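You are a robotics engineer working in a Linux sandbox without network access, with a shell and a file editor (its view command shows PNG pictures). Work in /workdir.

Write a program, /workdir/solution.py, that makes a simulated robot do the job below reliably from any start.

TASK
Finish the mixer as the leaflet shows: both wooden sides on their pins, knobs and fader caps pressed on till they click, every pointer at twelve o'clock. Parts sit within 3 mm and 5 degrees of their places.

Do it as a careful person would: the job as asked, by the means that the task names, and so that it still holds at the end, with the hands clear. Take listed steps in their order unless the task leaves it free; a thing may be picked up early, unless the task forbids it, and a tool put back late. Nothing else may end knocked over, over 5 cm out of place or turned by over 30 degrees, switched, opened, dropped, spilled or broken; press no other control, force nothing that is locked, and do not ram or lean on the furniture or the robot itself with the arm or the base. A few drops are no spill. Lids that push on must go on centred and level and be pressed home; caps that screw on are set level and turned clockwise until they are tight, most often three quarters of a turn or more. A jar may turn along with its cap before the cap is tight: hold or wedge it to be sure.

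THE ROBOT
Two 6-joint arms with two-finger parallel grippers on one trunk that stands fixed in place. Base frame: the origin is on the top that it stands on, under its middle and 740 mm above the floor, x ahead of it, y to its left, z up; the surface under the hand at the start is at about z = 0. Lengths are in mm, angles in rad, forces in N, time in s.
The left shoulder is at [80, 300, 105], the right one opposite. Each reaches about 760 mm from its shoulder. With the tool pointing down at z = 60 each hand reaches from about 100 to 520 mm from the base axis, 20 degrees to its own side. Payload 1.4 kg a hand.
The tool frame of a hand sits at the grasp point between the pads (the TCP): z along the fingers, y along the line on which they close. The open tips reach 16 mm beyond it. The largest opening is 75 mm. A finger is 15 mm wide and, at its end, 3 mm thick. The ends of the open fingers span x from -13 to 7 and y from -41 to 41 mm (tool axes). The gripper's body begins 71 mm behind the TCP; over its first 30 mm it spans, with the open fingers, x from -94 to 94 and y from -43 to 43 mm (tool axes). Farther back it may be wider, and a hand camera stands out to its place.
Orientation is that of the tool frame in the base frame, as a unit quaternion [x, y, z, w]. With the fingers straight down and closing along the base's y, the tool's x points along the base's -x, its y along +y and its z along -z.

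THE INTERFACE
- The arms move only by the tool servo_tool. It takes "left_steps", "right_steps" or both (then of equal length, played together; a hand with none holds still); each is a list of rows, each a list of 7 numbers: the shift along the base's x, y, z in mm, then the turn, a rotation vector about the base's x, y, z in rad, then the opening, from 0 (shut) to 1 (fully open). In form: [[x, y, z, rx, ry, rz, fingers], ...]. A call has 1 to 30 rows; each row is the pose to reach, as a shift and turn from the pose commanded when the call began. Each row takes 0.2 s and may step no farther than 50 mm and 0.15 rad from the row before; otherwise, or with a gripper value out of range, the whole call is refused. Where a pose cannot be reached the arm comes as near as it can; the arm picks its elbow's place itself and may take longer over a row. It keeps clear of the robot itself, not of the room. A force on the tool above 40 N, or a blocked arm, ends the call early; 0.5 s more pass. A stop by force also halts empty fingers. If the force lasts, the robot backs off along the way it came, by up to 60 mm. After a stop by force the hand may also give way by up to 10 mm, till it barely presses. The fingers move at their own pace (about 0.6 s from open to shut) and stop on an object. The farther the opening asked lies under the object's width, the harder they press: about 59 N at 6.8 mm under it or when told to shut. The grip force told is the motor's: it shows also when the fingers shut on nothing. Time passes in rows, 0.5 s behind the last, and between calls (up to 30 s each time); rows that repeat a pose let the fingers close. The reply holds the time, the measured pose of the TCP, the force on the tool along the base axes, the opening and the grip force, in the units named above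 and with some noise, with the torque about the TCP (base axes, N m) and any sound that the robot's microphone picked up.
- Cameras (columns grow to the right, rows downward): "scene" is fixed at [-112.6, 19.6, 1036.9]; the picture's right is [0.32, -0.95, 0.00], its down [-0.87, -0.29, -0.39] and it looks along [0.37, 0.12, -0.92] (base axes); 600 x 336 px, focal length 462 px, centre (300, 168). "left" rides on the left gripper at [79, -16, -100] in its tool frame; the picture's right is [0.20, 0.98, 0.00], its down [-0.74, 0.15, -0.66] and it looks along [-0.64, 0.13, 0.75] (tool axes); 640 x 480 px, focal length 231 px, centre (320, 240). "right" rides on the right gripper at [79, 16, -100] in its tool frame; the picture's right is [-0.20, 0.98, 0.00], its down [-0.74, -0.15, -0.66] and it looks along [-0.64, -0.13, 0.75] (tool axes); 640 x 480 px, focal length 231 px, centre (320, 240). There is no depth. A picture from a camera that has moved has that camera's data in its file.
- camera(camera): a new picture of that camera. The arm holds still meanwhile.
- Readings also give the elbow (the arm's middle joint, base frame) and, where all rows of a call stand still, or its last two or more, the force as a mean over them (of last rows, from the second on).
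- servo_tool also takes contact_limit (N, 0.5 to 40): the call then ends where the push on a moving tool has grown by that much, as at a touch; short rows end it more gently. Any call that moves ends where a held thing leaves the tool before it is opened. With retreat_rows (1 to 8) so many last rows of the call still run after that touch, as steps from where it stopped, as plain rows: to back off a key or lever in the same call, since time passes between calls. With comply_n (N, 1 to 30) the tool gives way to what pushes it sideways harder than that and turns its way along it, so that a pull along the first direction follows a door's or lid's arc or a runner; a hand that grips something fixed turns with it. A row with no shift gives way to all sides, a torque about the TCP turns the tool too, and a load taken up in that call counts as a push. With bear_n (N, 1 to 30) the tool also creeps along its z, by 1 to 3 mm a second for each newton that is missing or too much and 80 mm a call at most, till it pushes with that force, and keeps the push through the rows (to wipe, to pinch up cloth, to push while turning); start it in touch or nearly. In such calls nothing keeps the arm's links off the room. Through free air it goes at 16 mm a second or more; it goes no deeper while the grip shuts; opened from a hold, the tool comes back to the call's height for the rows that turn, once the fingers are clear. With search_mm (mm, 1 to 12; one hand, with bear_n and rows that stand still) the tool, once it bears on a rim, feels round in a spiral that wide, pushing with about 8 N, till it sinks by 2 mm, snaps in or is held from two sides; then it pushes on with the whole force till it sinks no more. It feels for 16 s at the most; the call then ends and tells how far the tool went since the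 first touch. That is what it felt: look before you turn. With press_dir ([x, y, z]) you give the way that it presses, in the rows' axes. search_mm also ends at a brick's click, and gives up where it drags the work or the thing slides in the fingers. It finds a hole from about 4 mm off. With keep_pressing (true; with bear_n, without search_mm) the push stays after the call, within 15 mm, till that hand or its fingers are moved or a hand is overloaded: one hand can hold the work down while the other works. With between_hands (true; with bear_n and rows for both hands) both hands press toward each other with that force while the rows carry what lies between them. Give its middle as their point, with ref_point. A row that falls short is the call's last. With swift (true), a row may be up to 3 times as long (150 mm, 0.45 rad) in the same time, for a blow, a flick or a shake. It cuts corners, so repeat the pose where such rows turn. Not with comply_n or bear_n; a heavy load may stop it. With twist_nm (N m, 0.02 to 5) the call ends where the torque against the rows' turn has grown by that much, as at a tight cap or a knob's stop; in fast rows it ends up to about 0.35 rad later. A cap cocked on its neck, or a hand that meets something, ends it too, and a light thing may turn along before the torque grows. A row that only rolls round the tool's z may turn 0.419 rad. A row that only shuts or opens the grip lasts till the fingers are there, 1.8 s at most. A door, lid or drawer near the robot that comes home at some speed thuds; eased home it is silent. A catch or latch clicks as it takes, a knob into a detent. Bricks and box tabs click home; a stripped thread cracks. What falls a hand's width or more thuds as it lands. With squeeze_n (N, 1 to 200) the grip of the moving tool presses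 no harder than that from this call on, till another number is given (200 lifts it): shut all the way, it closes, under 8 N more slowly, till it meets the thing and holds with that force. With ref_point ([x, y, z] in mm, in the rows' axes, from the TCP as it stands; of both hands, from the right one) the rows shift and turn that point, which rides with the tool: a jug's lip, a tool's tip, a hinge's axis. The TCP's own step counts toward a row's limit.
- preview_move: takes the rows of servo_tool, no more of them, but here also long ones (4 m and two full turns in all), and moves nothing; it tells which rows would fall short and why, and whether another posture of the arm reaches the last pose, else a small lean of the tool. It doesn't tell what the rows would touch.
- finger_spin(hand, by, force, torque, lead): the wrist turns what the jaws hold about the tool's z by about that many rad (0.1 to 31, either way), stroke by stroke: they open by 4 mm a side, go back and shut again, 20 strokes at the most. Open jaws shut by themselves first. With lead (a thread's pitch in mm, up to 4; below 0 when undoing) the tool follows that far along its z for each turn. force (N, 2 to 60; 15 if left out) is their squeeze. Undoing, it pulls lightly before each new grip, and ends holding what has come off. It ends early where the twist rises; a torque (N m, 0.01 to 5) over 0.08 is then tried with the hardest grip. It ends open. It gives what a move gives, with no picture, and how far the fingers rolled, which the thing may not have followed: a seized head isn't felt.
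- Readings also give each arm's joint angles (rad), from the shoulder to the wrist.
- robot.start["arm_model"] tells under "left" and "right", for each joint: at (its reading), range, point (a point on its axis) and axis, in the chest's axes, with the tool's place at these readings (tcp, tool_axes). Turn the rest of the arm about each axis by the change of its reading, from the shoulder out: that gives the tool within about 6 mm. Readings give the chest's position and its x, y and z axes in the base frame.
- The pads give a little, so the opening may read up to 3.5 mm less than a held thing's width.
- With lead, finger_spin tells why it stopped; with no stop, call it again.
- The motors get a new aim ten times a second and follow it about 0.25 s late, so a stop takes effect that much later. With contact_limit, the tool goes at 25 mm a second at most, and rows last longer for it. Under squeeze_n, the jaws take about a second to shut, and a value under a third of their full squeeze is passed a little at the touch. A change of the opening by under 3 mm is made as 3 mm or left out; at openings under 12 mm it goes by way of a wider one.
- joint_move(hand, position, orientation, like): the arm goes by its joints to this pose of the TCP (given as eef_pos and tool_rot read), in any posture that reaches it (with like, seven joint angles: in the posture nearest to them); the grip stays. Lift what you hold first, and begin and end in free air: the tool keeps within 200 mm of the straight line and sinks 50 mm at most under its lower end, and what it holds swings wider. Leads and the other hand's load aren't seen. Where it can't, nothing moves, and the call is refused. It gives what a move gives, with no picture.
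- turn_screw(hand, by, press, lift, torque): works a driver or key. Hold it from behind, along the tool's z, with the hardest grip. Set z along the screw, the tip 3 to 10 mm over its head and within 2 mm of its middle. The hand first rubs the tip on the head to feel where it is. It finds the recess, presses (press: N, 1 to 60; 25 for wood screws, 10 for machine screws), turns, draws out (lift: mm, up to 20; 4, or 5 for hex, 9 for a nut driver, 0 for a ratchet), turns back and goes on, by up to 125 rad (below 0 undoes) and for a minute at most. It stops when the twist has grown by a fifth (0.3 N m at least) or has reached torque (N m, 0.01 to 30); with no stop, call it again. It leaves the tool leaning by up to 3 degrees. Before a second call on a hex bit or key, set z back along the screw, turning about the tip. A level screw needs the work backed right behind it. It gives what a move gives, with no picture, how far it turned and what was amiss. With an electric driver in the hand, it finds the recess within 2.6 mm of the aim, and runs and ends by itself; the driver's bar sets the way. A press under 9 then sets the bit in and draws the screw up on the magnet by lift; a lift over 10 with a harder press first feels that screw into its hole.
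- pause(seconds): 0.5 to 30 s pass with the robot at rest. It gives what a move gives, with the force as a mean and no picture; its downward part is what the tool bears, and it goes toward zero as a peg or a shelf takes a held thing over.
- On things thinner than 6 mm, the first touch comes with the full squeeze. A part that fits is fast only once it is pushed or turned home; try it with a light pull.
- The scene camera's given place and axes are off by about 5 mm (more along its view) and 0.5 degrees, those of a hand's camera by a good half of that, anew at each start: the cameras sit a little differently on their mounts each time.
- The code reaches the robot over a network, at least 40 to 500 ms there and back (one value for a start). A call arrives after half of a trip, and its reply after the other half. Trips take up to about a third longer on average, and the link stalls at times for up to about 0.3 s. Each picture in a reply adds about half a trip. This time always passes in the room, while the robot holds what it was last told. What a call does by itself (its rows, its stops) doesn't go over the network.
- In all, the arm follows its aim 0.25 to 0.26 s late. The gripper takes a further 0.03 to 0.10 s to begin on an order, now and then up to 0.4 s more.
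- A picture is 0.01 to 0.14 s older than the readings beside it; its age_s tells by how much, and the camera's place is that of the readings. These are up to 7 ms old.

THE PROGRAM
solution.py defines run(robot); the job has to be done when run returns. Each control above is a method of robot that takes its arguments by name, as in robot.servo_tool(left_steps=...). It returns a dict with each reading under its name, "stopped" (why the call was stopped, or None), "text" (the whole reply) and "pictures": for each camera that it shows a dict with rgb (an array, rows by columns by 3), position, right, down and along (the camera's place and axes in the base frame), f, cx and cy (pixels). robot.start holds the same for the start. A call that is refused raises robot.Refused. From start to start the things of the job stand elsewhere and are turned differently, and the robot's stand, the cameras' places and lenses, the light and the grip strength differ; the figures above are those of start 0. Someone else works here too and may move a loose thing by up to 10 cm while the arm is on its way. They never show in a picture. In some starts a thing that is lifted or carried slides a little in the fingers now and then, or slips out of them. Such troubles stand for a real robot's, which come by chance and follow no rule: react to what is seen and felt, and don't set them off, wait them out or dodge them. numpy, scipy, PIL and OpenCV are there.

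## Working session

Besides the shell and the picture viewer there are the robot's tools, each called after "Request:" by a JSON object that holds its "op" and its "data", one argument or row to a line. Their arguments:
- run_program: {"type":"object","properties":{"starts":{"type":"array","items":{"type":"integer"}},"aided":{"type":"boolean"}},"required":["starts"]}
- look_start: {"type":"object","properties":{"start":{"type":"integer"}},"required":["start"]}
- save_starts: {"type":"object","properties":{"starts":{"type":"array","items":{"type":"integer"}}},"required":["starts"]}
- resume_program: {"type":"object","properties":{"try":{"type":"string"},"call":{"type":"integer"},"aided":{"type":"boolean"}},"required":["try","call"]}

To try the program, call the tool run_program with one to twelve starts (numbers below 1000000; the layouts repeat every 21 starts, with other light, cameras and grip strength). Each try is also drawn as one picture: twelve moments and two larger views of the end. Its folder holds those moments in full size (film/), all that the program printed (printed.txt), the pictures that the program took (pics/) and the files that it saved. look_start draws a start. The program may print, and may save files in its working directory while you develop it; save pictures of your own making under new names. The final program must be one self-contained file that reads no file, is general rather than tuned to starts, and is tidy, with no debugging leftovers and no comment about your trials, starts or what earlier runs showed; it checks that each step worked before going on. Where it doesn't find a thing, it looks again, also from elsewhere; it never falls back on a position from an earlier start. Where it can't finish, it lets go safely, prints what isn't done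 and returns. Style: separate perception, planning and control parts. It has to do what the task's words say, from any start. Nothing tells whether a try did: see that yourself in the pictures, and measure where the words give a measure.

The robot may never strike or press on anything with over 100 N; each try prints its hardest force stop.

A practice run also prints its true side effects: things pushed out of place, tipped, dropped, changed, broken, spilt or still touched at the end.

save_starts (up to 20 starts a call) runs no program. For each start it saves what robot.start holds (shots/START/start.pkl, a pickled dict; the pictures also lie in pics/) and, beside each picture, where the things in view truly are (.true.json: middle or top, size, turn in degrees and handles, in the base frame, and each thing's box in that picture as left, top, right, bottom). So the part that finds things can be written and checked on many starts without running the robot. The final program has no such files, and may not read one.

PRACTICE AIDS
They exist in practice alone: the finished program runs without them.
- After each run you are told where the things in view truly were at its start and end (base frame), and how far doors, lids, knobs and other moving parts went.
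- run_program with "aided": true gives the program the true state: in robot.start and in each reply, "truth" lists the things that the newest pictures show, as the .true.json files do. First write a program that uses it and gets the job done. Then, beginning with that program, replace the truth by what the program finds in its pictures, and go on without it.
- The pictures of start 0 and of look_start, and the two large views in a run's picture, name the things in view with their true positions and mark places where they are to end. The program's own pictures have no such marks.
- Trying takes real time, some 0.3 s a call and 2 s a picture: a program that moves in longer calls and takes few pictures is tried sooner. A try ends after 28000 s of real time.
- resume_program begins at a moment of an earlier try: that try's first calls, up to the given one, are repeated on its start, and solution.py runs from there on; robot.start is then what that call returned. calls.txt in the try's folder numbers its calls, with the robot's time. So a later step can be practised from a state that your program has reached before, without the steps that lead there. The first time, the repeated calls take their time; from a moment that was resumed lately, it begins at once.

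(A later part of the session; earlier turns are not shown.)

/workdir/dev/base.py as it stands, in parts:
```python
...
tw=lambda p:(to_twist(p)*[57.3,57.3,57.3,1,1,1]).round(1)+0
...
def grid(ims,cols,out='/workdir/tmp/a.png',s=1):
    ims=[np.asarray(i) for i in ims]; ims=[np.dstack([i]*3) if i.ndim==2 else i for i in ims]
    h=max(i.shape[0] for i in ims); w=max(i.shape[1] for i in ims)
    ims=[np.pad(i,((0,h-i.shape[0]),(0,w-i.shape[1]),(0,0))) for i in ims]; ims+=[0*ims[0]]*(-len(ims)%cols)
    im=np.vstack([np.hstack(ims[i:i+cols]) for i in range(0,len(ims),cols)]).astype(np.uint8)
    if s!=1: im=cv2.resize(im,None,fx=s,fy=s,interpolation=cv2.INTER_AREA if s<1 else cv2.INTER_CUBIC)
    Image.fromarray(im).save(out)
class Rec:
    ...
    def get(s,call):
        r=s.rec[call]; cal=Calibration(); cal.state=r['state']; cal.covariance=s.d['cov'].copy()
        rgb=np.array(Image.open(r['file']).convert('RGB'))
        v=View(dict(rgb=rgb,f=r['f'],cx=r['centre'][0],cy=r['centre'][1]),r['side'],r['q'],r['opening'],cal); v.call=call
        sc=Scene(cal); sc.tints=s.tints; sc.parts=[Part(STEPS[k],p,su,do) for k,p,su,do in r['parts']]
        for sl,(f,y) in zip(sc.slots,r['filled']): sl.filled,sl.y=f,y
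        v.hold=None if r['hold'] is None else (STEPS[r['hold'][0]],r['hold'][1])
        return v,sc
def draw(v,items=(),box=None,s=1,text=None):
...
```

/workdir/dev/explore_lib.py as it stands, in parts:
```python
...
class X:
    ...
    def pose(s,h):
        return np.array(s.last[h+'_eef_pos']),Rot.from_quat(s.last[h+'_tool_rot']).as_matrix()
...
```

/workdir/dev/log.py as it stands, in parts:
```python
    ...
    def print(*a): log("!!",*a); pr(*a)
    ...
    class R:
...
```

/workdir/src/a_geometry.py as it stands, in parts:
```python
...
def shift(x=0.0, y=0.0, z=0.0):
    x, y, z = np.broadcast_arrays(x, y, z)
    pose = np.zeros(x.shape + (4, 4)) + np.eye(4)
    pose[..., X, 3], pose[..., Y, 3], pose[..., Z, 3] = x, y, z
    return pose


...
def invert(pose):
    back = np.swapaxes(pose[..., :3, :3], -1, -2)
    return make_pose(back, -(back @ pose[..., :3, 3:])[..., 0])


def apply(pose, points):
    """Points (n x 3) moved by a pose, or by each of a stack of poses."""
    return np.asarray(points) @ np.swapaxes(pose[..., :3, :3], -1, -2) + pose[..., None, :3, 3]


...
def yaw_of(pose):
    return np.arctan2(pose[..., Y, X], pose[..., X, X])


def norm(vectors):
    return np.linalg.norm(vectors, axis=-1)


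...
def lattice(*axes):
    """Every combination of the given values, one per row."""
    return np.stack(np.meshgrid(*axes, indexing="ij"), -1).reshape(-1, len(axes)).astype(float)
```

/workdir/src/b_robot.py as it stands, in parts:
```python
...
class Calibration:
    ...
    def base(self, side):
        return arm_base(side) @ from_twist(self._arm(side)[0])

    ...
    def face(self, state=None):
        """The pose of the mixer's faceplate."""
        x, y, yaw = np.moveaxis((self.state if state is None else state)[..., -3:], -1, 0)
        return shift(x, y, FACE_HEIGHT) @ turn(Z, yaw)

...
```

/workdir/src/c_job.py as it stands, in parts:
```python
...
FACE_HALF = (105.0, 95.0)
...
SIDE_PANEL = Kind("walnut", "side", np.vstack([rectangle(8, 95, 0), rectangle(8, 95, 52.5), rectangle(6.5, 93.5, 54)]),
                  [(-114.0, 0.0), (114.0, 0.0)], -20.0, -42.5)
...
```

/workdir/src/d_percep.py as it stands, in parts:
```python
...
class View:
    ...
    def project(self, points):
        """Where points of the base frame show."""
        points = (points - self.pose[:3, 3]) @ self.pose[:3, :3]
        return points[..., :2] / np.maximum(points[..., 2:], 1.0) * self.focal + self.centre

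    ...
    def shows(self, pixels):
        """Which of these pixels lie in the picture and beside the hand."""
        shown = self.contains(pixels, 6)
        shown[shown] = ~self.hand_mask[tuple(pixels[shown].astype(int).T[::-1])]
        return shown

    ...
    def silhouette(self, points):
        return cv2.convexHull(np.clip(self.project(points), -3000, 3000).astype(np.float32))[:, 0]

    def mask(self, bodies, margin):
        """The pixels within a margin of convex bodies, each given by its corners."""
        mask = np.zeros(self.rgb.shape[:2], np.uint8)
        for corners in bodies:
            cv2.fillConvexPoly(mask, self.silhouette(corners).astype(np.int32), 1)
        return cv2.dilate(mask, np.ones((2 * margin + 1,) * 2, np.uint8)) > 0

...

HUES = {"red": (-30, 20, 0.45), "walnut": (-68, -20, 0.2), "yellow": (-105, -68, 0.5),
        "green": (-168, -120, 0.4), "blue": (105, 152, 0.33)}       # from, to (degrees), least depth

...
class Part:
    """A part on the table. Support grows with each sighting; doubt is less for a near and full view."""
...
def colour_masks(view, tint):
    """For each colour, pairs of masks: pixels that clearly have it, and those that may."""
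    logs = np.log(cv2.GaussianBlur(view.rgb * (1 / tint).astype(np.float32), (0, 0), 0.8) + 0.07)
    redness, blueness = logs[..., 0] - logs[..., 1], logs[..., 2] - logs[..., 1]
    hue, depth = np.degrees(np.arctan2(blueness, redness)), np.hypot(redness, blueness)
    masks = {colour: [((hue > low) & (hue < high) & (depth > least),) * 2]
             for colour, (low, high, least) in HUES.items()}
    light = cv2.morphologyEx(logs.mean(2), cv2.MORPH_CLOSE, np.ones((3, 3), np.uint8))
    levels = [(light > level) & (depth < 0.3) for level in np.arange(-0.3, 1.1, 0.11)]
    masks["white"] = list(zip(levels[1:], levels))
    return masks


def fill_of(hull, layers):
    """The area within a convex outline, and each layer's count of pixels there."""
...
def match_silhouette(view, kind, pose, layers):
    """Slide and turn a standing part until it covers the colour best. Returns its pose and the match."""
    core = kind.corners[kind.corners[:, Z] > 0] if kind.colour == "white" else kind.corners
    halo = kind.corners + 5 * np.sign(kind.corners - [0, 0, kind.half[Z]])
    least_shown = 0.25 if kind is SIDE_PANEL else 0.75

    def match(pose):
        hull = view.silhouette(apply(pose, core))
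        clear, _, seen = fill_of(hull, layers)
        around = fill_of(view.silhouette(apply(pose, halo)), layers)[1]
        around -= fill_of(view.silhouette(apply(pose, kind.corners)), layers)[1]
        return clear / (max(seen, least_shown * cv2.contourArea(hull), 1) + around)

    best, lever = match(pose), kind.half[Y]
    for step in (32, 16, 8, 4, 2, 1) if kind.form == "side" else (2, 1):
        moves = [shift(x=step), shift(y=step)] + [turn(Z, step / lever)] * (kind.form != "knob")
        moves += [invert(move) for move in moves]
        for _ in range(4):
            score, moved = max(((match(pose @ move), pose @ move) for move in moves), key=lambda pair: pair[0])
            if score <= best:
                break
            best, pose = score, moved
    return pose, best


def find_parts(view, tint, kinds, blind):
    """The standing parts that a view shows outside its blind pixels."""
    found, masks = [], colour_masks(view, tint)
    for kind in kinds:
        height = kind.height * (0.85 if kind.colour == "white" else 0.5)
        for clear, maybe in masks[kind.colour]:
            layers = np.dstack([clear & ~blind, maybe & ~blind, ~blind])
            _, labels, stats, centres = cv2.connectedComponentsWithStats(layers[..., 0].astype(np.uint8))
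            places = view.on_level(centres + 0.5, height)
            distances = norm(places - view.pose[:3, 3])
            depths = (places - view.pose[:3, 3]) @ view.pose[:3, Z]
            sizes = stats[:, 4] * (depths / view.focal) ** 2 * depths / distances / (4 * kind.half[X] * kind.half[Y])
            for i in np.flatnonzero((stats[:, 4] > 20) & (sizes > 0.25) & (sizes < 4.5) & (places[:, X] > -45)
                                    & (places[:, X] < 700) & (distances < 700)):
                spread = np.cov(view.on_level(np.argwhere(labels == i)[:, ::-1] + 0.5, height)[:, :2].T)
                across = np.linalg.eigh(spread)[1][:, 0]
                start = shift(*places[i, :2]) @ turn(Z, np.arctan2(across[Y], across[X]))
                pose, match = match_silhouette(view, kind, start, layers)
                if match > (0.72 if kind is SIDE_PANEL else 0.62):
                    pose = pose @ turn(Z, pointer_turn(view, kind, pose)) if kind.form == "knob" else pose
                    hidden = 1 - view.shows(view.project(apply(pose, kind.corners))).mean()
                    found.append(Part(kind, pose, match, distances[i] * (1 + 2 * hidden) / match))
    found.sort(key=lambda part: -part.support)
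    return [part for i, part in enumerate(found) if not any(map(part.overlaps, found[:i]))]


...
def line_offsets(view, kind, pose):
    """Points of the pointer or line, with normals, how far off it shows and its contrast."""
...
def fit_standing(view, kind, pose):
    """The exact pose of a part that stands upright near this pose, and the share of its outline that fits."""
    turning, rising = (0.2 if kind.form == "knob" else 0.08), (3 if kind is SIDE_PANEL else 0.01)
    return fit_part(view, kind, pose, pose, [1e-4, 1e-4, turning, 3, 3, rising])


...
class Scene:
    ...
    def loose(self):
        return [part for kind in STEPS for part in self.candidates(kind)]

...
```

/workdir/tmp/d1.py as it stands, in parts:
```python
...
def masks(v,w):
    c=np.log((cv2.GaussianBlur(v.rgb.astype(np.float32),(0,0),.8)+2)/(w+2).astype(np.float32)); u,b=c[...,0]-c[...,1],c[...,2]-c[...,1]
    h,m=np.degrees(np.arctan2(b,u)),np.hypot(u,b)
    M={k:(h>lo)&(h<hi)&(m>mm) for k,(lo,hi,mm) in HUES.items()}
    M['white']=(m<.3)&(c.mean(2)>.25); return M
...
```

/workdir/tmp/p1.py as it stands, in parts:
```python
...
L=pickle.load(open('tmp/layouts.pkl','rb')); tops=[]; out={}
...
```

```bash
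cd /workdir; python3 dev/brief.py '017_*' | cut -c1-260; cat tmp/p1.py; cat tmp/v3.py tmp/v6.py; ls runs/017_start0 runs/017_start0/film
```

```text
== 017_start0
056 mixer [345. 92.1] -89.98213900698686
073 calibrated 1 [137, 95, 115, 68, 119, 98, 144]
089 calibrated -1 [115, 51, 99, 86, 82, 87, 93]
089 sides [1, -1] parts [2, 4, 4, 1, 4, 1] 48
089 walnut hov[1.9, -0.5, 19.4] L [330 246] p0 34 0.3 -114 close0.42[-1.6, 0.7, 10.9, -2.7] | !! walnut side: it has moved
098 walnut hov[0.8, 0.3, -36.7] L [304 245] p0 34 0.3 -114 close0.52[-0.6, -2.8, 22.1, -14.8] | !! walnut side: it has moved
105 walnut hov[1.2, 1.9, 13.3] L [339 247] p0 34 0.3 -114 close0.62[-1.3, 0.4, -33.0, -1.8] | !! walnut side: it has moved
112 walnut hov[1.1, -0.8, 28.1] L [334 246] p0 34 0.3 -114 close0.43[-1.1, -0.8, 7.5, -9.6] h2.1 hold[0.7][-0.3, -0.2, 0.2, -0.1, -0.3, 4.9] hold[0.7, 0.7, 0.7][-0.7, 0.0, -0.1, 0.3, -0.1, 2.0] lined[-0.1, 0.3, -0.1, -3.2, 0.5, -0.4] e0.2 e-0.4 e-0.6 e-0.5 e-0
161 walnut | !! walnut side: it is not where it was seen
163 walnut hov[-2.1, -4.1, -107.0] L [257 251] p0 34 0.3 -114 | !! walnut side: it is not where it was seen
170 looking around for walnut side
172 walnut hov[-1.8, -0.3, -84.7] L [205 54] p0 34 0.3 -114 close0.81[-1.0, 1.3, 91.2, -4.0] | !! walnut side: it has moved
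179 walnut hov[1.6, -0.2, -82.2] L [206 45] p0 34 0.3 -114 close0.74[-1.5, 3.0, 82.6, -0.8] | !! walnut side: it has moved
186 walnut hov[7.7, -1.8, -74.5] L [208 37] p0 34 0.3 -114 | !! walnut side: it is not where it was seen
193 walnut L [221 193] p0 34 0.3 -114 | !! walnut side: it is not where it was seen
200 looking around for walnut side
202 red L [428 380] p0 35 0.0 -82 h-0.4 e-6.4 P13 tilt1.8 z-0.6 chk0.91 0.1° -0.3 0.0
223 red L [285 323] p0 35 0.1 38 h-0.3 e-6.6 P13 tilt2.5 z-0.5 chk0.86 -1.3° 0.2 -0.4
244 red L [141 -182] p12 35 1.5 -42 h0.2 e-7.2 P13 tilt1.9 z-0.1 chk0.9 2.2° 0.7 -0.2
265 red R [282 -237] p-24 35 2.8 -2 h0.9 e-7.9 P13 tilt5.0 z-0.8 chk0.73 -0.1° -0.1 -0.3
287 blue L [381 318] p0 35 0.0 -2 h-0.2 e-4.6 P13 tilt1.4 z-0.9 chk0.94 0.2° -0.2 0.1
310 blue L [348 364] p0 35 0.1 -42 h-0.7 e-4.8 P13 tilt1.1 z-0.4 chk0.94 -1.0° -0.1 0.0
331 blue R [348 -235] p-12 35 0.8 38 h-0.3 e-0.3 e-0.8 e-0.5 lined[-0.3, 0.2, 0.4, 1.2, 0.0, -3.1] e-0.4 e-0.0 e-4.9 P13 tilt3.3 z0.2 chk0.93 -2.4° 0.1 -0.4
368 blue R [478 -88] p34 35 14.2 -82 h1.4 hold[0.9][0.0, 0.0, -22.5, 4.4, -5.2, 0.0] e1.6 e-8.2 P13 tilt3.6 z0.3 chk0.93 21.4° -1.0 0.3
394 yellow R [293 -100] p-12 41 0.4 80 h0.5 e0.5 e0.6 e-4.4 P13 tilt3.1 z-0.5 chk0.74 0.1° 0.3 -0.4
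421 levers [np.float64(-30.1), np.float64(-54.8), np.float64(-39.8), np.float64(-61.9)]
421 white L [193 433] p0 32 0.3 -2 | !! white cap: it is not where it was seen
429 white L [177 240] p0 42 1.0 -82 | clock: 903.6 | left_eef_pos: [165.4, 239.7, 40.7] | left_tool_rot: [-0.629, 0.777, 0.018, -0.01] | left_wrist_force: [1.2, 1.4, 0.7] | left_torque: [-0.04, 0.04, 0.03] | left_opening: 41.9 | left_grasp_force: 0.2 | left_jo
437 white L [177 241] p0 42 1.0 -82 h-0.4 e-1.1 e-7.0 P13 tilt0.9 z-0.1 chk0.99 0.1° -0.4 0.1
460 white R [419 -97] p12 32 1.3 38 close0.73[-0.5, 0.7, 1.2, 0.0] h-0.1 e-5.1 P13 tilt2.1 z-0.2 chk0.93 -1.0° 0.1 0.2
482 white R [411 -218] p-24 32 1.5 -42 h-0.5 e-6.0 P13 tilt4.3 z-0.4 chk0.96 0.0° 0.5 0.2
504 looking around for white cap
507 looking around for white cap
509 levers [np.float64(-35.8)]
509 green L [480 279] p0 42 2.7 80 h-0.6 e-6.6 P13 tilt1.6 z1.0 chk0.96 -0.3° -0.3 0.1
533 end 1095.0 NoneType: None | 
== 017_start13
056 mixer [262.8 -23.4] -86.20826828306392
073 calibrated 1 [137, 65, 136, 92, 135, 84, 114]
090 calibrated -1 [133, 110, 49, 100, 92, 70, 79]
090 sides [1, -1] parts [2, 4, 4, 1, 4, 1] 51
090 walnut | !! walnut side: it is not where it was seen
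093 walnut hov[1.2, -4.9, 28.7] L [358 156] p0 34 0.1 -114 | !! walnut side: it is not where it was seen
102 walnut | !! walnut side: it is not where it was seen
106 looking around for walnut side
109 walnut hov[0.7, -6.4, 29.0] L [352 155] p0 34 0.1 -114 close0.41[-0.9, -1.8, 18.3, -10.4] | !! walnut side: it has moved
118 walnut hov[0.7, 2.9, -48.4] L [322 153] p0 34 0.1 -114 close0.51[-1.2, -1.1, 33.7, -9.0] | !! walnut side: it has moved
125 walnut hov[1.2, 0.4, 18.2] L [374 156] p0 34 0.1 -114 close0.65[-1.2, -1.0, -48.8, -1.8] | !! walnut side: it has moved
132 walnut hov[1.1, 0.2, 38.5] L [364 156] p0 34 0.1 -114 | !! walnut side: it is not where it was seen
139 looking around for walnut side
142 red | clock: 309.3 | left_eef_pos: [75.0, -67.5, 152.8] | left_tool_rot: [0.709, 0.702, -0.059, 0.023] | left_wrist_force: [-1.2, 7.1, -3.9] | left_torque: [-0.06, 0.0, 0.03] | left_opening: 35.0 | left_grasp_force: 0.1 | left_joint ang | !! red knob: the 
143 red | clock: 310.5 | left_eef_pos: [75.4, -67.8, 153.5] | left_tool_rot: [0.709, 0.702, -0.06, 0.024] | left_wrist_force: [-0.3, 3.6, -1.4] | left_torque: [0.0, 0.0, 0.04] | left_opening: 35.0 | left_grasp_force: 0.1 | left_joint angles | !! red knob: the 
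144 red | clock: 311.7 | left_eef_pos: [75.5, -67.8, 153.5] | left_tool_rot: [0.709, 0.702, -0.06, 0.024] | left_wrist_force: [-0.9, 3.5, -2.0] | left_torque: [-0.02, -0.03, 0.02] | left_opening: 35.0 | left_grasp_force: 0.0 | left_joint an | !! red knob: the 
145 red | clock: 312.9 | left_eef_pos: [75.5, -67.8, 153.5] | left_tool_rot: [0.709, 0.702, -0.06, 0.024] | left_wrist_force: [-1.2, 4.3, -1.4] | left_torque: [-0.03, -0.03, 0.0] | left_opening: 35.0 | left_grasp_force: 0.0 | left_joint ang | !! red knob: the 
146 red | clock: 314.1 | left_eef_pos: [75.6, -67.9, 153.5] | left_tool_rot: [0.709, 0.702, -0.06, 0.024] | left_wrist_force: [-1.4, 3.5, -1.4] | left_torque: [-0.06, -0.01, 0.04] | left_opening: 35.0 | left_grasp_force: 0.0 | left_joint an | !! red knob: the 
147 red | clock: 315.2 | left_eef_pos: [75.7, -67.9, 153.5] | left_tool_rot: [0.709, 0.702, -0.06, 0.024] | left_wrist_force: [-1.3, 4.7, -2.3] | left_torque: [-0.02, -0.04, 0.02] | left_opening: 35.0 | left_grasp_force: 0.1 | left_joint an | !! red knob: the 
148 red | clock: 316.4 | left_eef_pos: [75.7, -68.0, 153.5] | left_tool_rot: [0.709, 0.702, -0.06, 0.024] | left_wrist_force: [-0.8, 3.8, -1.2] | left_torque: [-0.03, -0.04, -0.01] | left_opening: 35.0 | left_grasp_force: 0.0 | left_joint a | !! red knob: the 
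149 red | clock: 317.6 | left_eef_pos: [75.8, -68.0, 153.6] | left_tool_rot: [0.709, 0.702, -0.06, 0.024] | left_wrist_force: [0.0, 3.5, -2.2] | left_torque: [-0.03, 0.0, 0.0] | left_opening: 35.0 | left_grasp_force: 0.1 | left_joint angles | !! red knob: the 
150 red | clock: 318.7 | left_eef_pos: [75.8, -68.0, 153.6] | left_tool_rot: [0.709, 0.703, -0.06, 0.024] | left_wrist_force: [-0.6, 3.3, -2.0] | left_torque: [-0.05, -0.01, 0.04] | left_opening: 35.0 | left_grasp_force: 0.1 | left_joint an | !! red knob: the 
151 red | clock: 319.9 | left_eef_pos: [75.8, -68.1, 153.6] | left_tool_rot: [0.709, 0.703, -0.06, 0.024] | left_wrist_force: [-0.9, 4.1, -1.6] | left_torque: [-0.02, -0.02, 0.01] | left_opening: 35.0 | left_grasp_force: 0.0 | left_joint an | !! red knob: the 
152 red | clock: 321.0 | left_eef_pos: [75.9, -68.1, 153.6] | left_tool_rot: [0.709, 0.703, -0.06, 0.024] | left_wrist_force: [-0.4, 2.7, -1.4] | left_torque: [-0.05, -0.01, 0.05] | left_opening: 35.0 | left_grasp_force: 0.0 | left_joint an | !! red knob: the 
153 red | clock: 322.2 | left_eef_pos: [75.9, -68.1, 153.6] | left_tool_rot: [0.709, 0.703, -0.06, 0.024] | left_wrist_force: [-0.9, 3.4, -2.1] | left_torque: [-0.01, -0.05, 0.04] | left_opening: 35.0 | left_grasp_force: 0.1 | left_joint an | !! red knob: the 
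154 red | clock: 323.3 | left_eef_pos: [75.8, -68.4, 153.5] | left_tool_rot: [0.709, 0.703, -0.06, 0.024] | left_wrist_force: [-1.5, 3.8, -1.6] | left_torque: [-0.01, -0.08, -0.01] | left_opening: 35.0 | left_grasp_force: 0.0 | left_joint a | !! red knob: the 
155 red | clock: 324.5 | left_eef_pos: [75.8, -68.4, 153.5] | left_tool_rot: [0.709, 0.703, -0.06, 0.024] | left_wrist_force: [-0.6, 2.7, -1.5] | left_torque: [-0.05, -0.04, 0.02] | left_opening: 35.0 | left_grasp_force: 0.0 | left_joint an | !! red knob: the 
156 red | clock: 325.6 | left_eef_pos: [75.9, -68.4, 153.5] | left_tool_rot: [0.709, 0.703, -0.06, 0.024] | left_wrist_force: [-0.5, 3.3, -1.3] | left_torque: [-0.03, -0.03, 0.03] | left_opening: 35.0 | left_grasp_force: 0.0 | left_joint an | !! red knob: the 
157 red | clock: 326.8 | left_eef_pos: [75.9, -68.5, 153.6] | left_tool_rot: [0.709, 0.703, -0.06, 0.024] | left_wrist_force: [0.3, 4.3, -1.4] | left_torque: [-0.03, -0.03, 0.03] | left_opening: 35.0 | left_grasp_force: 0.1 | left_joint ang | !! red knob: the 
158 red | clock: 328.0 | left_eef_pos: [75.9, -68.5, 153.6] | left_tool_rot: [0.709, 0.703, -0.06, 0.024] | left_wrist_force: [-1.7, 3.2, -1.5] | left_torque: [-0.02, -0.06, 0.02] | left_opening: 35.0 | left_grasp_force: 0.1 | left_joint an | !! red knob: the 
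159 red | clock: 329.1 | left_eef_pos: [76.0, -68.5, 153.6] | left_tool_rot: [0.709, 0.703, -0.06, 0.024] | left_wrist_force: [-0.1, 2.9, -0.5] | left_torque: [-0.04, -0.04, 0.0] | left_opening: 35.0 | left_grasp_force: 0.0 | left_joint ang | !! red knob: the 
160 blue L [193 228] p0 35 0.0 -42 | !! blue knob: it is not where it was seen
168 blue R [246 -309] p0 35 0.0 -82 h-0.3 hold[0.9][0.0, 0.0, 4.1, -0.2, -0.6, 0.0] e-0.7 e-0.6 e-1.4 e-5.2 P13 tilt2.9 z-0.8 chk0.91 1.7° 0.3 -0.1
200 blue L [127 247] p-12 35 0.2 38 | !! blue knob: the robot's body is in the way
206 blue hov[-20.4, -2.6, 1.8] L [459 224] p-24 35 4.4 38 h0.8 e0.6 e-5.8 P13 tilt3.9 z-0.9 chk0.67 -1.2° 0.0 -0.7
231 blue L [127 246] p-12 35 5.0 -42 | !! blue knob: the robot's body is in the way
236 blue L [128 246] p-24 35 6.5 -42 h0.5 e-5.3 P13 tilt2.9 z-0.1 chk0.77 -1.8° 0.1 -0.4
256 blue hov[-15.1, -2.2, 0.7] R [376 -217] p-12 35 14.1 -2 close0.68[7.3, 2.1, -1.3, 0.0] h-0.2 hold[0.6, 0.6, 0.6][0.0, 0.0, -0.1, 0.0, 0.0, -0.1] e-5.2 P13 <heard pop stopped None> tilt1.8 z0.5 chk0.86 2.6° 0.5 -0.4
279 yellow R [296 -238] p-12 41 0.7 80 close0.72[8.7, 1.7, -0.3, 0.0] h-0.4 e-6.0 P13 tilt0.8 z0.2 chk0.83 -0.8° 0.3 -0.3
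299 levers [np.float64(-30.5), np.float64(-54.6), np.float64(-39.6), np.float64(-62.0)]
299 white R [386 -350] p0 32 0.0 -2 | !! white cap: it is not where it was seen
307 white R [341 -291] p0 32 0.0 -2 | !! white cap: it is not where it was seen
314 white L [233 243] p0 32 0.0 -82 | !! white cap: it is not where it was seen
323 white L [395 216] p0 42 1.0 -42 h-0.4 e-6.0 P13 tilt1.3 z0.1 chk0.96 0.1° -0.4 0.3
344 white L [233 243] p0 32 0.0 -2 | !! white cap: it is not where it was seen
351 white | !! white cap: it is not where it was seen
354 looking around for white cap
357 looking around for white cap
359 levers [np.float64(-35.6)]
359 green L [326 217] p12 32 1.2 80 h-0.4 hold[0.6][0.0, 0.0, 1.8, -0.6, -0.5, 0.0] e-0.1 e-7.6 P13 tilt2.3 z0.4 chk0.83 -1.4° -0.4 -0.1
384 end 784.1 NoneType: None | 
exec(open('/workdir/dev/base.py').read())
L=pickle.load(open('tmp/layouts.pkl','rb')); tops=[]; out={}
for s in (0,1,2,9,3,4,6,16):
    V,T,cal=load(f'013_start{s}'); sc=Scene(cal); t0=time.time()
    sides=[sd for sd in (1,-1) if sum(v.side==sd and v.tag=='cal' for v in V)>2]; V=[v for v in V if v.side in sides]
    for sd in sides: sc.tints[sd]=table_tint([v for v in V if v.side==sd and v.tag=='low'])
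    for v in V: sc.note_parts(v)
    t1=time.time(); C=[]
    for sd in sides:
        for tag,top in (('high',400),('low',140)):
            W=[v for v in V if v.side==sd and v.tag==tag]
            P=np.vstack([stereo_points(a,b) for a,b in zip(W,W[1:])]); C.append(P)
    sc.map_clutter(np.vstack(C)); print(s,sides,round(t1-t0,1),round(time.time()-t1,1))
    lo=sc.loose(); print("   least",min(round(float(p.support),1) for p in lo),len(lo),"best extra",max((round(float(p.support),1),p.kind.colour) for p in sc.parts if p not in lo))
    h=(sc.clutter==0).sum(2)*8; im=cv2.applyColorMap(np.clip(h*255/280,0,255).astype(np.uint8).T[::-1],cv2.COLORMAP_TURBO)[...,::-1]; im=cv2.resize(im,None,fx=3,fy=3,interpolation=cv2.INTER_NEAREST)
    px=lambda p:(((np.array(p)[...,:2]-sc.CORNER[:2])/8*3)*[1,-1]+[0,720]).astype(np.int32)
    cv2.polylines(im,[px(apply(cal.face(),rectangle(*PLATE_HALF,0)))],True,(255,255,255))
    for p in lo: cv2.polylines(im,[px(apply(p.pose,rectangle(*p.kind.half[:2],0)))],True,(255,255,0))
    for t in L[s]: cv2.circle(im,tuple(map(int,px(t['centre']))),1,(255,255,255),-1)
    tops.append(im); out[s]=(sc.clutter.astype(np.float32),[(STEPS.index(p.kind),p.pose) for p in lo],cal.state,sides)
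grid([t[100:640] for t in tops],4); pickle.dump(out,open('tmp/scenes.pkl','wb'))
exec(open('/workdir/dev/base.py').read())
R=Rec(sys.argv[1]); ims=[]
for c in map(int,sys.argv[2:]):
    v,sc=R.get(c); it=[(p.kind,p.pose,(0,255,0)) for p in sc.loose()]
    if v.hold: it.append((v.hold[0],v.pose@v.hold[1],(255,0,255)))
    ims.append(draw(v,it))
grid(ims,3 if len(ims)>4 else 2,s=.8 if len(ims)>4 else 1)
exec(open('/workdir/dev/base.py').read())
ims=[]
for a in sys.argv[1:]:
    run,cs=a.split(':'); R=Rec(run)
    for c in map(int,cs.split(',')):
        c=min(R.rec,key=lambda k:abs(k-c)); v,sc=R.get(c); it=[(p.kind,p.pose,(0,255,0)) for p in sc.loose()]
        if v.hold: it=[(v.hold[0],v.pose@v.hold[1],(255,0,255))]
        x,y=v.project(apply(v.tool,[[0,0,20 if v.hold else 30]]))[0]
        ims.append(draw(v,it,(x,y,55),3))
grid(ims,5)
runs/017_start0:
calls.txt
film
film.png
log.txt
pics
printed.txt
rec.pkl
solution.py

runs/017_start0/film:
00_0s.png
01_48s.png
02_78s.png
03_130s.png
04_196s.png
05_285s.png
06_359s.png
07_495s.png
08_679s.png
09_885s.png
10_983s.png
11_1095s.png
```

View /workdir/start0/pics/000_scene.png

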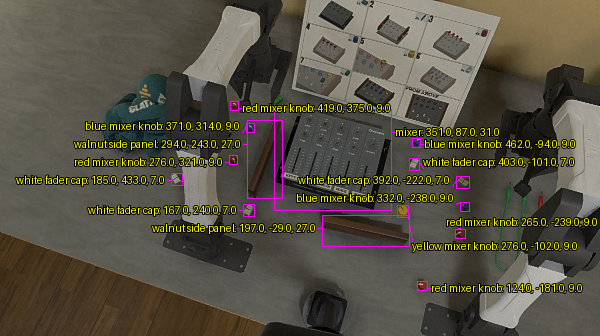

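```bash
cd /workdir; python3 - <<'E'
import re
s=open('src/d_percep.py').read()
s=s.replace('''HUES = {"red": (-30, 20, 0.45), "walnut": (-68, -20, 0.2), "yellow": (-105, -68, 0.5),
        "green": (-168, -120, 0.4), "blue": (105, 152, 0.33)}       # from, to (degrees), least depth''','''HUES = {"red": (-30, 20, 0.45), "yellow": (-105, -68, 0.5),
        "green": (-168, -120, 0.4), "blue": (105, 152, 0.33)}       # from, to (degrees), least depth''')
s=s.replace('''    masks["white"] = list(zip(levels[1:], levels))
''','''    masks["white"] = list(zip(levels[1:], levels))
    wood = (redness + 0.45 * blueness > 0.08) & (redness > 0.12) & (redness < 0.5) & (blueness < 0) & (light > -1.2)
    masks["walnut"] = [(wood, wood)]
''')
s=s.replace('''    halo = kind.corners + 5 * np.sign(kind.corners - [0, 0, kind.half[Z]])
''','''    halo = kind.corners + [5, 60 if kind is SIDE_PANEL else 5, 5] * np.sign(kind.corners - [0, 0, kind.half[Z]])
''')
open('src/d_percep.py','w').write(s)
E
cat > tmp/w1.py <<'E'
exec(open('/workdir/dev/base.py').read())
ims=[]
for a in sys.argv[1:]:
    run,cs=a.split(':'); R=Rec(run)
    for c in map(int,cs.split(',')):
        c=min(R.rec,key=lambda k:abs(k-c)); v,sc=R.get(c)
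        mixer = [apply(sc.calibration.face(), lattice([-1, 1], [-1, 1], [-3, 14]) * [*FACE_HALF, 1])]
        blind = v.hand_mask | v.mask(mixer, 4)
        P=find_parts(v,sc.tints[v.side],[SIDE_PANEL],blind)
        m=colour_masks(v,sc.tints[v.side])['walnut'][0][0]&~blind
        print(c,[(p.pose[:2,3].round(),round(np.degrees(yaw_of(p.pose))%180,1),round(p.support,2)) for p in P])
        v.rgb=v.rgb.copy(); v.rgb[m]=v.rgb[m]*0.5+np.array([120,0,120])
        ims.append(draw(v,[(p.kind,p.pose,(0,255,0)) for p in P]))
grid(ims,3,s=.75)
E
python3 tmp/w1.py 017_start0:91,96,100,103,163,175 017_start13:92,95,100,108,116,130
```

```text
89 [(array([249., 201.]), np.float64(26.3), np.float64(0.76))]
97 [(array([302., 246.]), np.float64(91.3), np.float64(0.85))]
100 [(array([303., 246.]), np.float64(91.3), np.float64(0.92))]
104 [(array([305., 246.]), np.float64(91.3), np.float64(0.87))]
163 [(array([212., -31.]), np.float64(5.7), np.float64(0.9))]
174 [(array([212., -30.]), np.float64(5.9), np.float64(0.88))]
93 [(array([ 295., -178.]), np.float64(91.6), np.float64(0.88))]
93 [(array([ 295., -178.]), np.float64(91.6), np.float64(0.88))]
101 [(array([323., 154.]), np.float64(93.2), np.float64(0.86))]
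109 [(array([ 298., -176.]), np.float64(93.5), np.float64(0.93)), (array([324., 148.]), np.float64(93.6), np.float64(0.78))]
117 [(array([323., 154.]), np.float64(93.5), np.float64(0.84))]
131 [(array([322., 154.]), np.float64(93.2), np.float64(0.87))]
```

View /workdir/tmp/a.png

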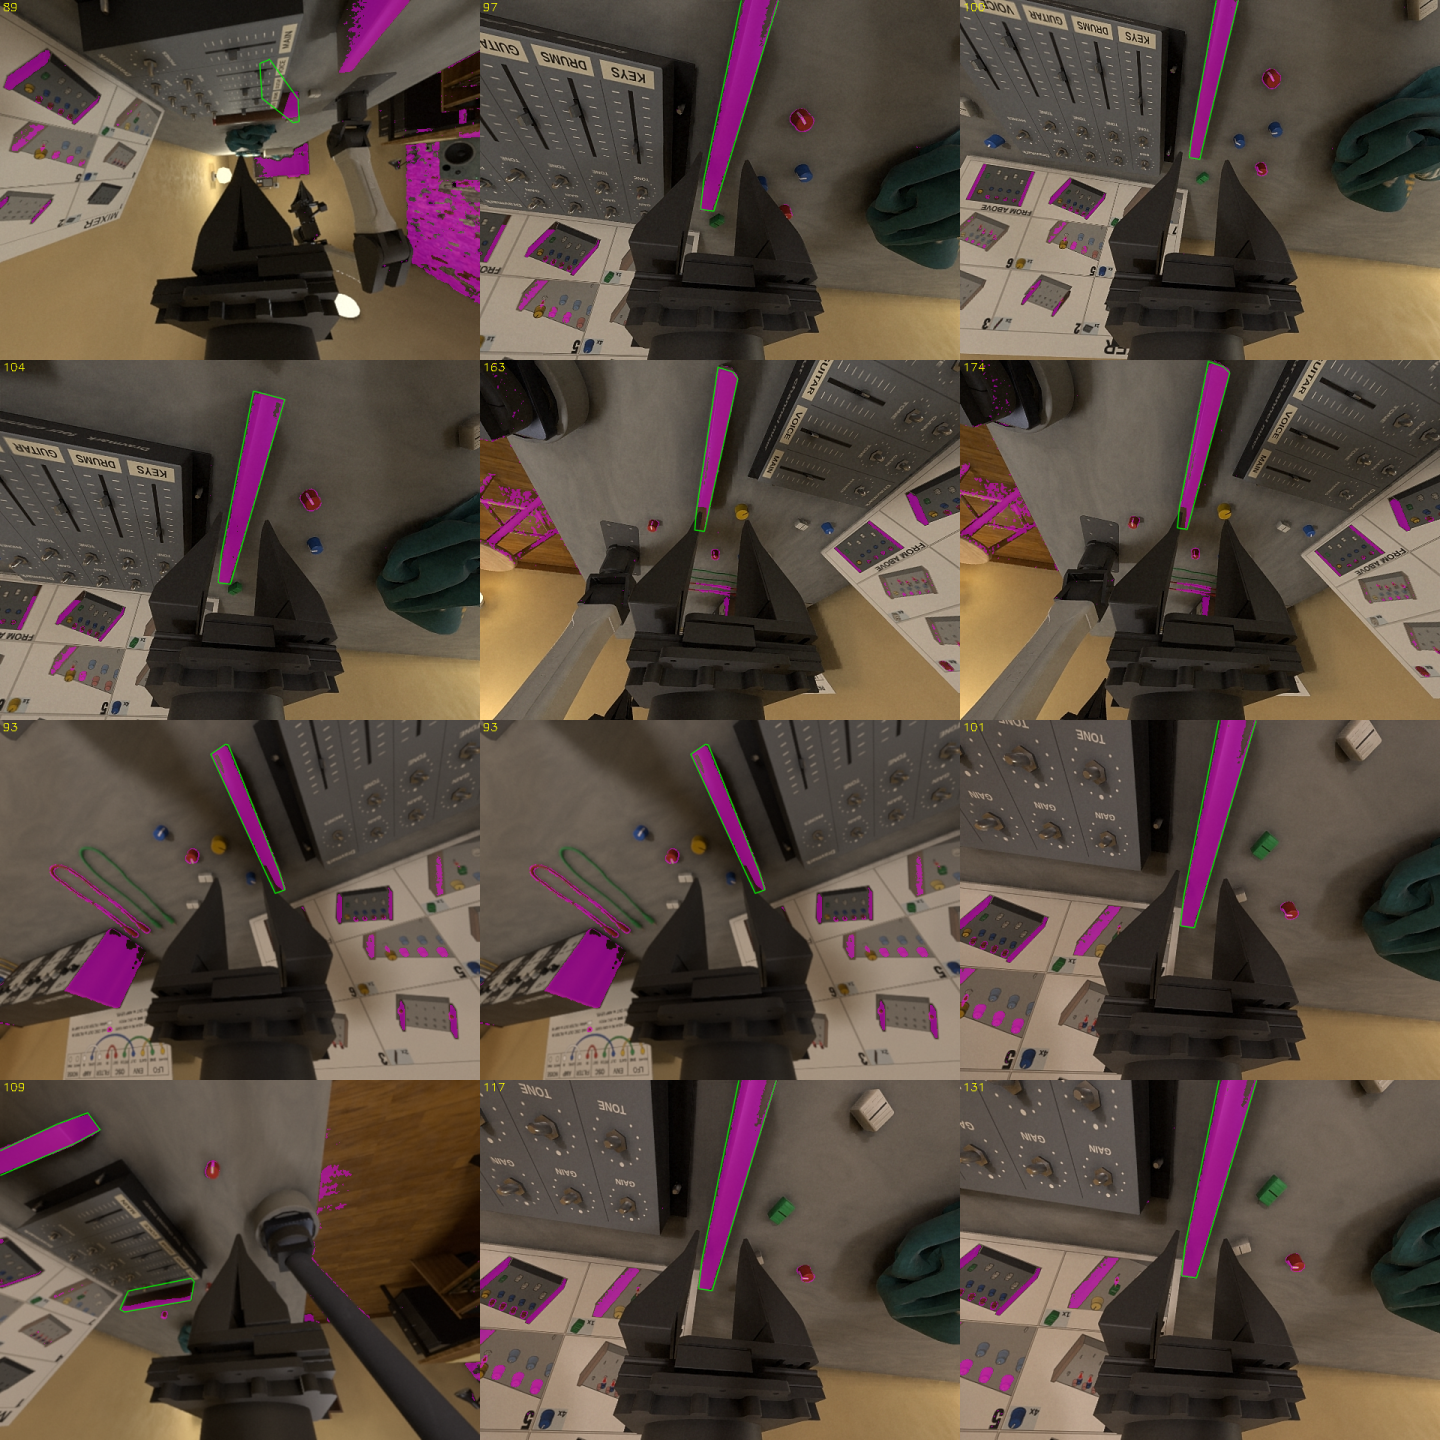

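```bash
cd /workdir; python3 - <<'E'
s=open('src/d_percep.py').read()
s=s.replace('''                    hidden = 1 - view.shows(view.project(apply(pose, kind.corners))).mean()
                    found.append(Part(kind, pose, match, distances[i] * (1 + 2 * hidden) / match))''','''                    hull = view.silhouette(apply(pose, kind.corners))
                    hidden = max(1 - fill_of(hull, layers)[2] / cv2.contourArea(hull), 0)
                    found.append(Part(kind, pose, match, distances[i] * (1 + 2 * hidden) / match))''')
open('src/d_percep.py','w').write(s)
E
cat >> tmp/p1.py <<'E'
E
python3 - <<'E'
s=open('/workdir/tmp/p1.py').read()
s=s.replace("    h=(sc.clutter==0)","""    print("   panels",[(p.pose[:2,3].round(),round(np.degrees(yaw_of(p.pose))%180),round(float(p.support),1),round(p.doubt)) for p in sc.parts if p.kind is SIDE_PANEL],[np.round(t['centre'][:2]) for t in L[s] if 'walnut' in t['name']])
    h=(sc.clutter==0)""")
open('/workdir/tmp/p1.py','w').write(s)
E
python3 tmp/p1.py 2>&1 | sed 's/array//g; s/np.float64//g'
```

```text
0 [1, -1] 8.9 0.8
   least 1.3 16 best extra (0.5, 'white')
   panels [(([216., -24.]), 5, 4.0, 342), (([313., 247.]), 91, 4.0, 282), (([ 480., -533.]), 53, 0.1, 907), (([256., 190.]), 29, 0.0, 1589)] [([294., 243.]), ([197., -29.])]
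1 [1, -1] 8.6 0.8
   least 2.7 16 best extra (0.6, 'white')
   panels [(([254., 167.]), 86, 3.8, 294), (([ 500., -267.]), 92, 2.7, 460)] [([252., 171.]), ([ 518., -253.])]
2 [1, -1] 8.3 0.8
   least 3.5 16 best extra (1.0, 'white')
   panels [(([323.,  36.]), 81, 3.9, 396), (([ 330., -281.]), 92, 3.5, 289), (([ 494., -745.]), 64, 0.3, 1190)] [([321.,  39.]), ([ 325., -283.])]
9 [1, -1] 7.8 0.7
   least 1.4 16 best extra (0.6, 'white')
   panels [(([ 234., -284.]), 88, 0.2, 782), (([ 237., -253.]), 91, 4.0, 270), (([ 209., -580.]), 90, 2.9, 389)] [([ 253., -247.]), ([ 243., -578.])]
3 [1] 3.5 0.4
   least 0.2 16 best extra (0.9, 'white')
   panels [(([402., 632.]), 94, 2.0, 506), (([182.,  11.]), 14, 2.6, 338), (([ 472., -339.]), 67, 0.2, 832)] [([408., 624.]), ([183.,  15.])]
4 [1] 3.4 0.4
   least 1.1 16 best extra (0.4, 'white')
   panels [(([ 89., 575.]), 175, 2.9, 305), (([426.,  58.]), 99, 2.2, 453), (([ 457., -229.]), 68, 0.2, 881)] [([101., 569.]), ([435.,  64.])]
6 [1] 2.8 0.4
   least 0.2 13 best extra (0.3, 'green')
   panels [(([264., -46.]), 90, 1.7, 440)] [([194., -60.]), ([ 286., -347.])]
16 [1] 3.7 0.5
   least 0.2 16 best extra (0.5, 'white')
   panels [(([569., 320.]), 92, 1.8, 513), (([306., -73.]), 84, 0.2, 984)] [([570., 322.]), ([311., -73.])]
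```

```bash
cd /workdir; cat > tmp/w2.py <<'E'
exec(open('/workdir/dev/base.py').read())
ims=[]
for a in sys.argv[1:]:
    run,cs=a.split(':'); R=Rec(run)
    for c in map(int,cs.split(',')):
        c=min(R.rec,key=lambda k:abs(k-c)); v,sc=R.get(c)
        tip=apply(v.tool,[[0,0,16]])[0]
        part=min(sc.loose(),key=lambda p:norm(p.pose[:2,3]-tip[:2]))
        pose,share=fit_standing(v,part.kind,part.pose)
        con=line_offsets(v,part.kind,pose)[3]
        print(c,part.kind.name,round(share,2),tw(invert(part.pose)@pose),np.median(con).round(),[round(fit_standing(v,part.kind,part.pose@shift(x,y))[1],2) for x,y in ((3,0),(0,3),(-3,-3),(6,0),(0,-6),(12,0),(0,12),(40,0),(0,40))])
        x,y=v.project(apply(part.pose,[[0,0,8]]))[0]
        ims.append(draw(v,[(part.kind,part.pose,(0,255,0)),(part.kind,pose,(255,0,255))],(x,y,45),3))
grid(ims,5)
E
grep -n "not where\|^... *close" runs/017_start13/log.txt | tail -22 | cut -c1-100 | head -0
python3 tmp/w2.py 017_start13:164,167,303,306,310,313,318,321,347,350,353 017_start0:425,428,463,466
```

```text
163 blue knob 0.98 [ 0.   0.  -0.9 -0.5  0.6  0. ] 146.0 [np.float64(0.98), np.float64(1.0), np.float64(0.98), np.float64(0.96), np.float64(0.96), np.float64(0.25), np.float64(0.04), np.float64(0.0), np.float64(0.0)]
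167 blue knob 0.0 [ 0.   0.   2.2 -2.1 -0.4  0. ] 3.0 [np.float64(0.0), np.float64(0.0), np.float64(0.0), np.float64(0.0), np.float64(0.0), np.float64(0.0), np.float64(0.0), np.float64(0.0), np.float64(0.09)]
302 white cap 0.98 [ 0.   0.  -3.2 -0.6  0.1  0. ] 53.0 [np.float64(0.98), np.float64(0.76), np.float64(0.98), np.float64(0.98), np.float64(0.56), np.float64(0.32), np.float64(0.5), np.float64(0.0), np.float64(0.0)]
306 white cap 0.83 [ 0.   0.   0.1 -0.4 -0.4  0. ] 43.0 [np.float64(0.83), np.float64(0.8), np.float64(0.82), np.float64(0.18), np.float64(0.49), np.float64(0.32), np.float64(0.34), np.float64(0.0), np.float64(0.0)]
309 white cap 0.88 [ 0.   0.   3.5  0.  -0.9  0. ] 45.0 [np.float64(0.71), np.float64(0.78), np.float64(0.88), np.float64(0.78), np.float64(0.88), np.float64(0.37), np.float64(0.42), np.float64(0.2), np.float64(0.0)]
313 white cap 0.57 [ 0.   0.   0.6 -0.8 -0.6  0. ] 42.0 [np.float64(0.57), np.float64(0.35), np.float64(0.57), np.float64(0.14), np.float64(0.57), np.float64(0.35), np.float64(0.19), np.float64(0.13), np.float64(0.0)]
318 white cap 0.97 [ 0.   0.  -0.4 -0.1  0.1  0. ] 125.0 [np.float64(0.97), np.float64(0.8), np.float64(0.97), np.float64(0.97), np.float64(0.54), np.float64(0.32), np.float64(0.48), np.float64(0.0), np.float64(0.06)]
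322 white cap 0.92 [ 0.   0.  -0.5 -0.9 -0.2  0. ] 95.0 [np.float64(0.92), np.float64(0.92), np.float64(0.92), np.float64(0.27), np.float64(0.54), np.float64(0.4), np.float64(0.39), np.float64(0.0), np.float64(0.23)]
346 white cap 0.97 [ 0.   0.  -1.7  0.3  0.2  0. ] 129.0 [np.float64(0.95), np.float64(0.77), np.float64(0.97), np.float64(0.95), np.float64(0.59), np.float64(0.37), np.float64(0.48), np.float64(0.05), np.float64(0.15)]
350 white cap 0.92 [ 0.   0.  -0.3 -0.6  0.9  0. ] 101.0 [np.float64(0.92), np.float64(0.92), np.float64(0.92), np.float64(0.26), np.float64(0.42), np.float64(0.34), np.float64(0.48), np.float64(0.0), np.float64(0.21)]
354 white cap 0.06 [ 0.   0.  -0.7 -0.5 -3.6  0. ] 1.0 [np.float64(0.09), np.float64(0.05), np.float64(0.15), np.float64(0.09), np.float64(0.15), np.float64(0.14), np.float64(0.05), np.float64(0.18), np.float64(0.04)]
424 white cap 1.0 [ 0.   0.   0.1  0.  -0.1  0. ] 113.0 [np.float64(1.0), np.float64(1.0), np.float64(0.77), np.float64(1.0), np.float64(0.77), np.float64(0.34), np.float64(0.43), np.float64(0.05), np.float64(0.11)]
428 white cap 0.94 [ 0.   0.  -0.5  0.4  0.   0. ] 78.0 [np.float64(0.94), np.float64(0.94), np.float64(0.94), np.float64(0.54), np.float64(0.7), np.float64(0.35), np.float64(0.45), np.float64(0.07), np.float64(0.09)]
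464 white cap 0.91 [0.  0.  0.9 1.1 1.1 0. ] 64.0 [np.float64(0.91), np.float64(0.91), np.float64(0.91), np.float64(0.91), np.float64(0.52), np.float64(0.28), np.float64(0.68), np.float64(0.0), np.float64(0.2)]
464 white cap 0.91 [0.  0.  0.9 1.1 1.1 0. ] 64.0 [np.float64(0.91), np.float64(0.91), np.float64(0.91), np.float64(0.91), np.float64(0.52), np.float64(0.28), np.float64(0.68), np.float64(0.0), np.float64(0.2)]
```

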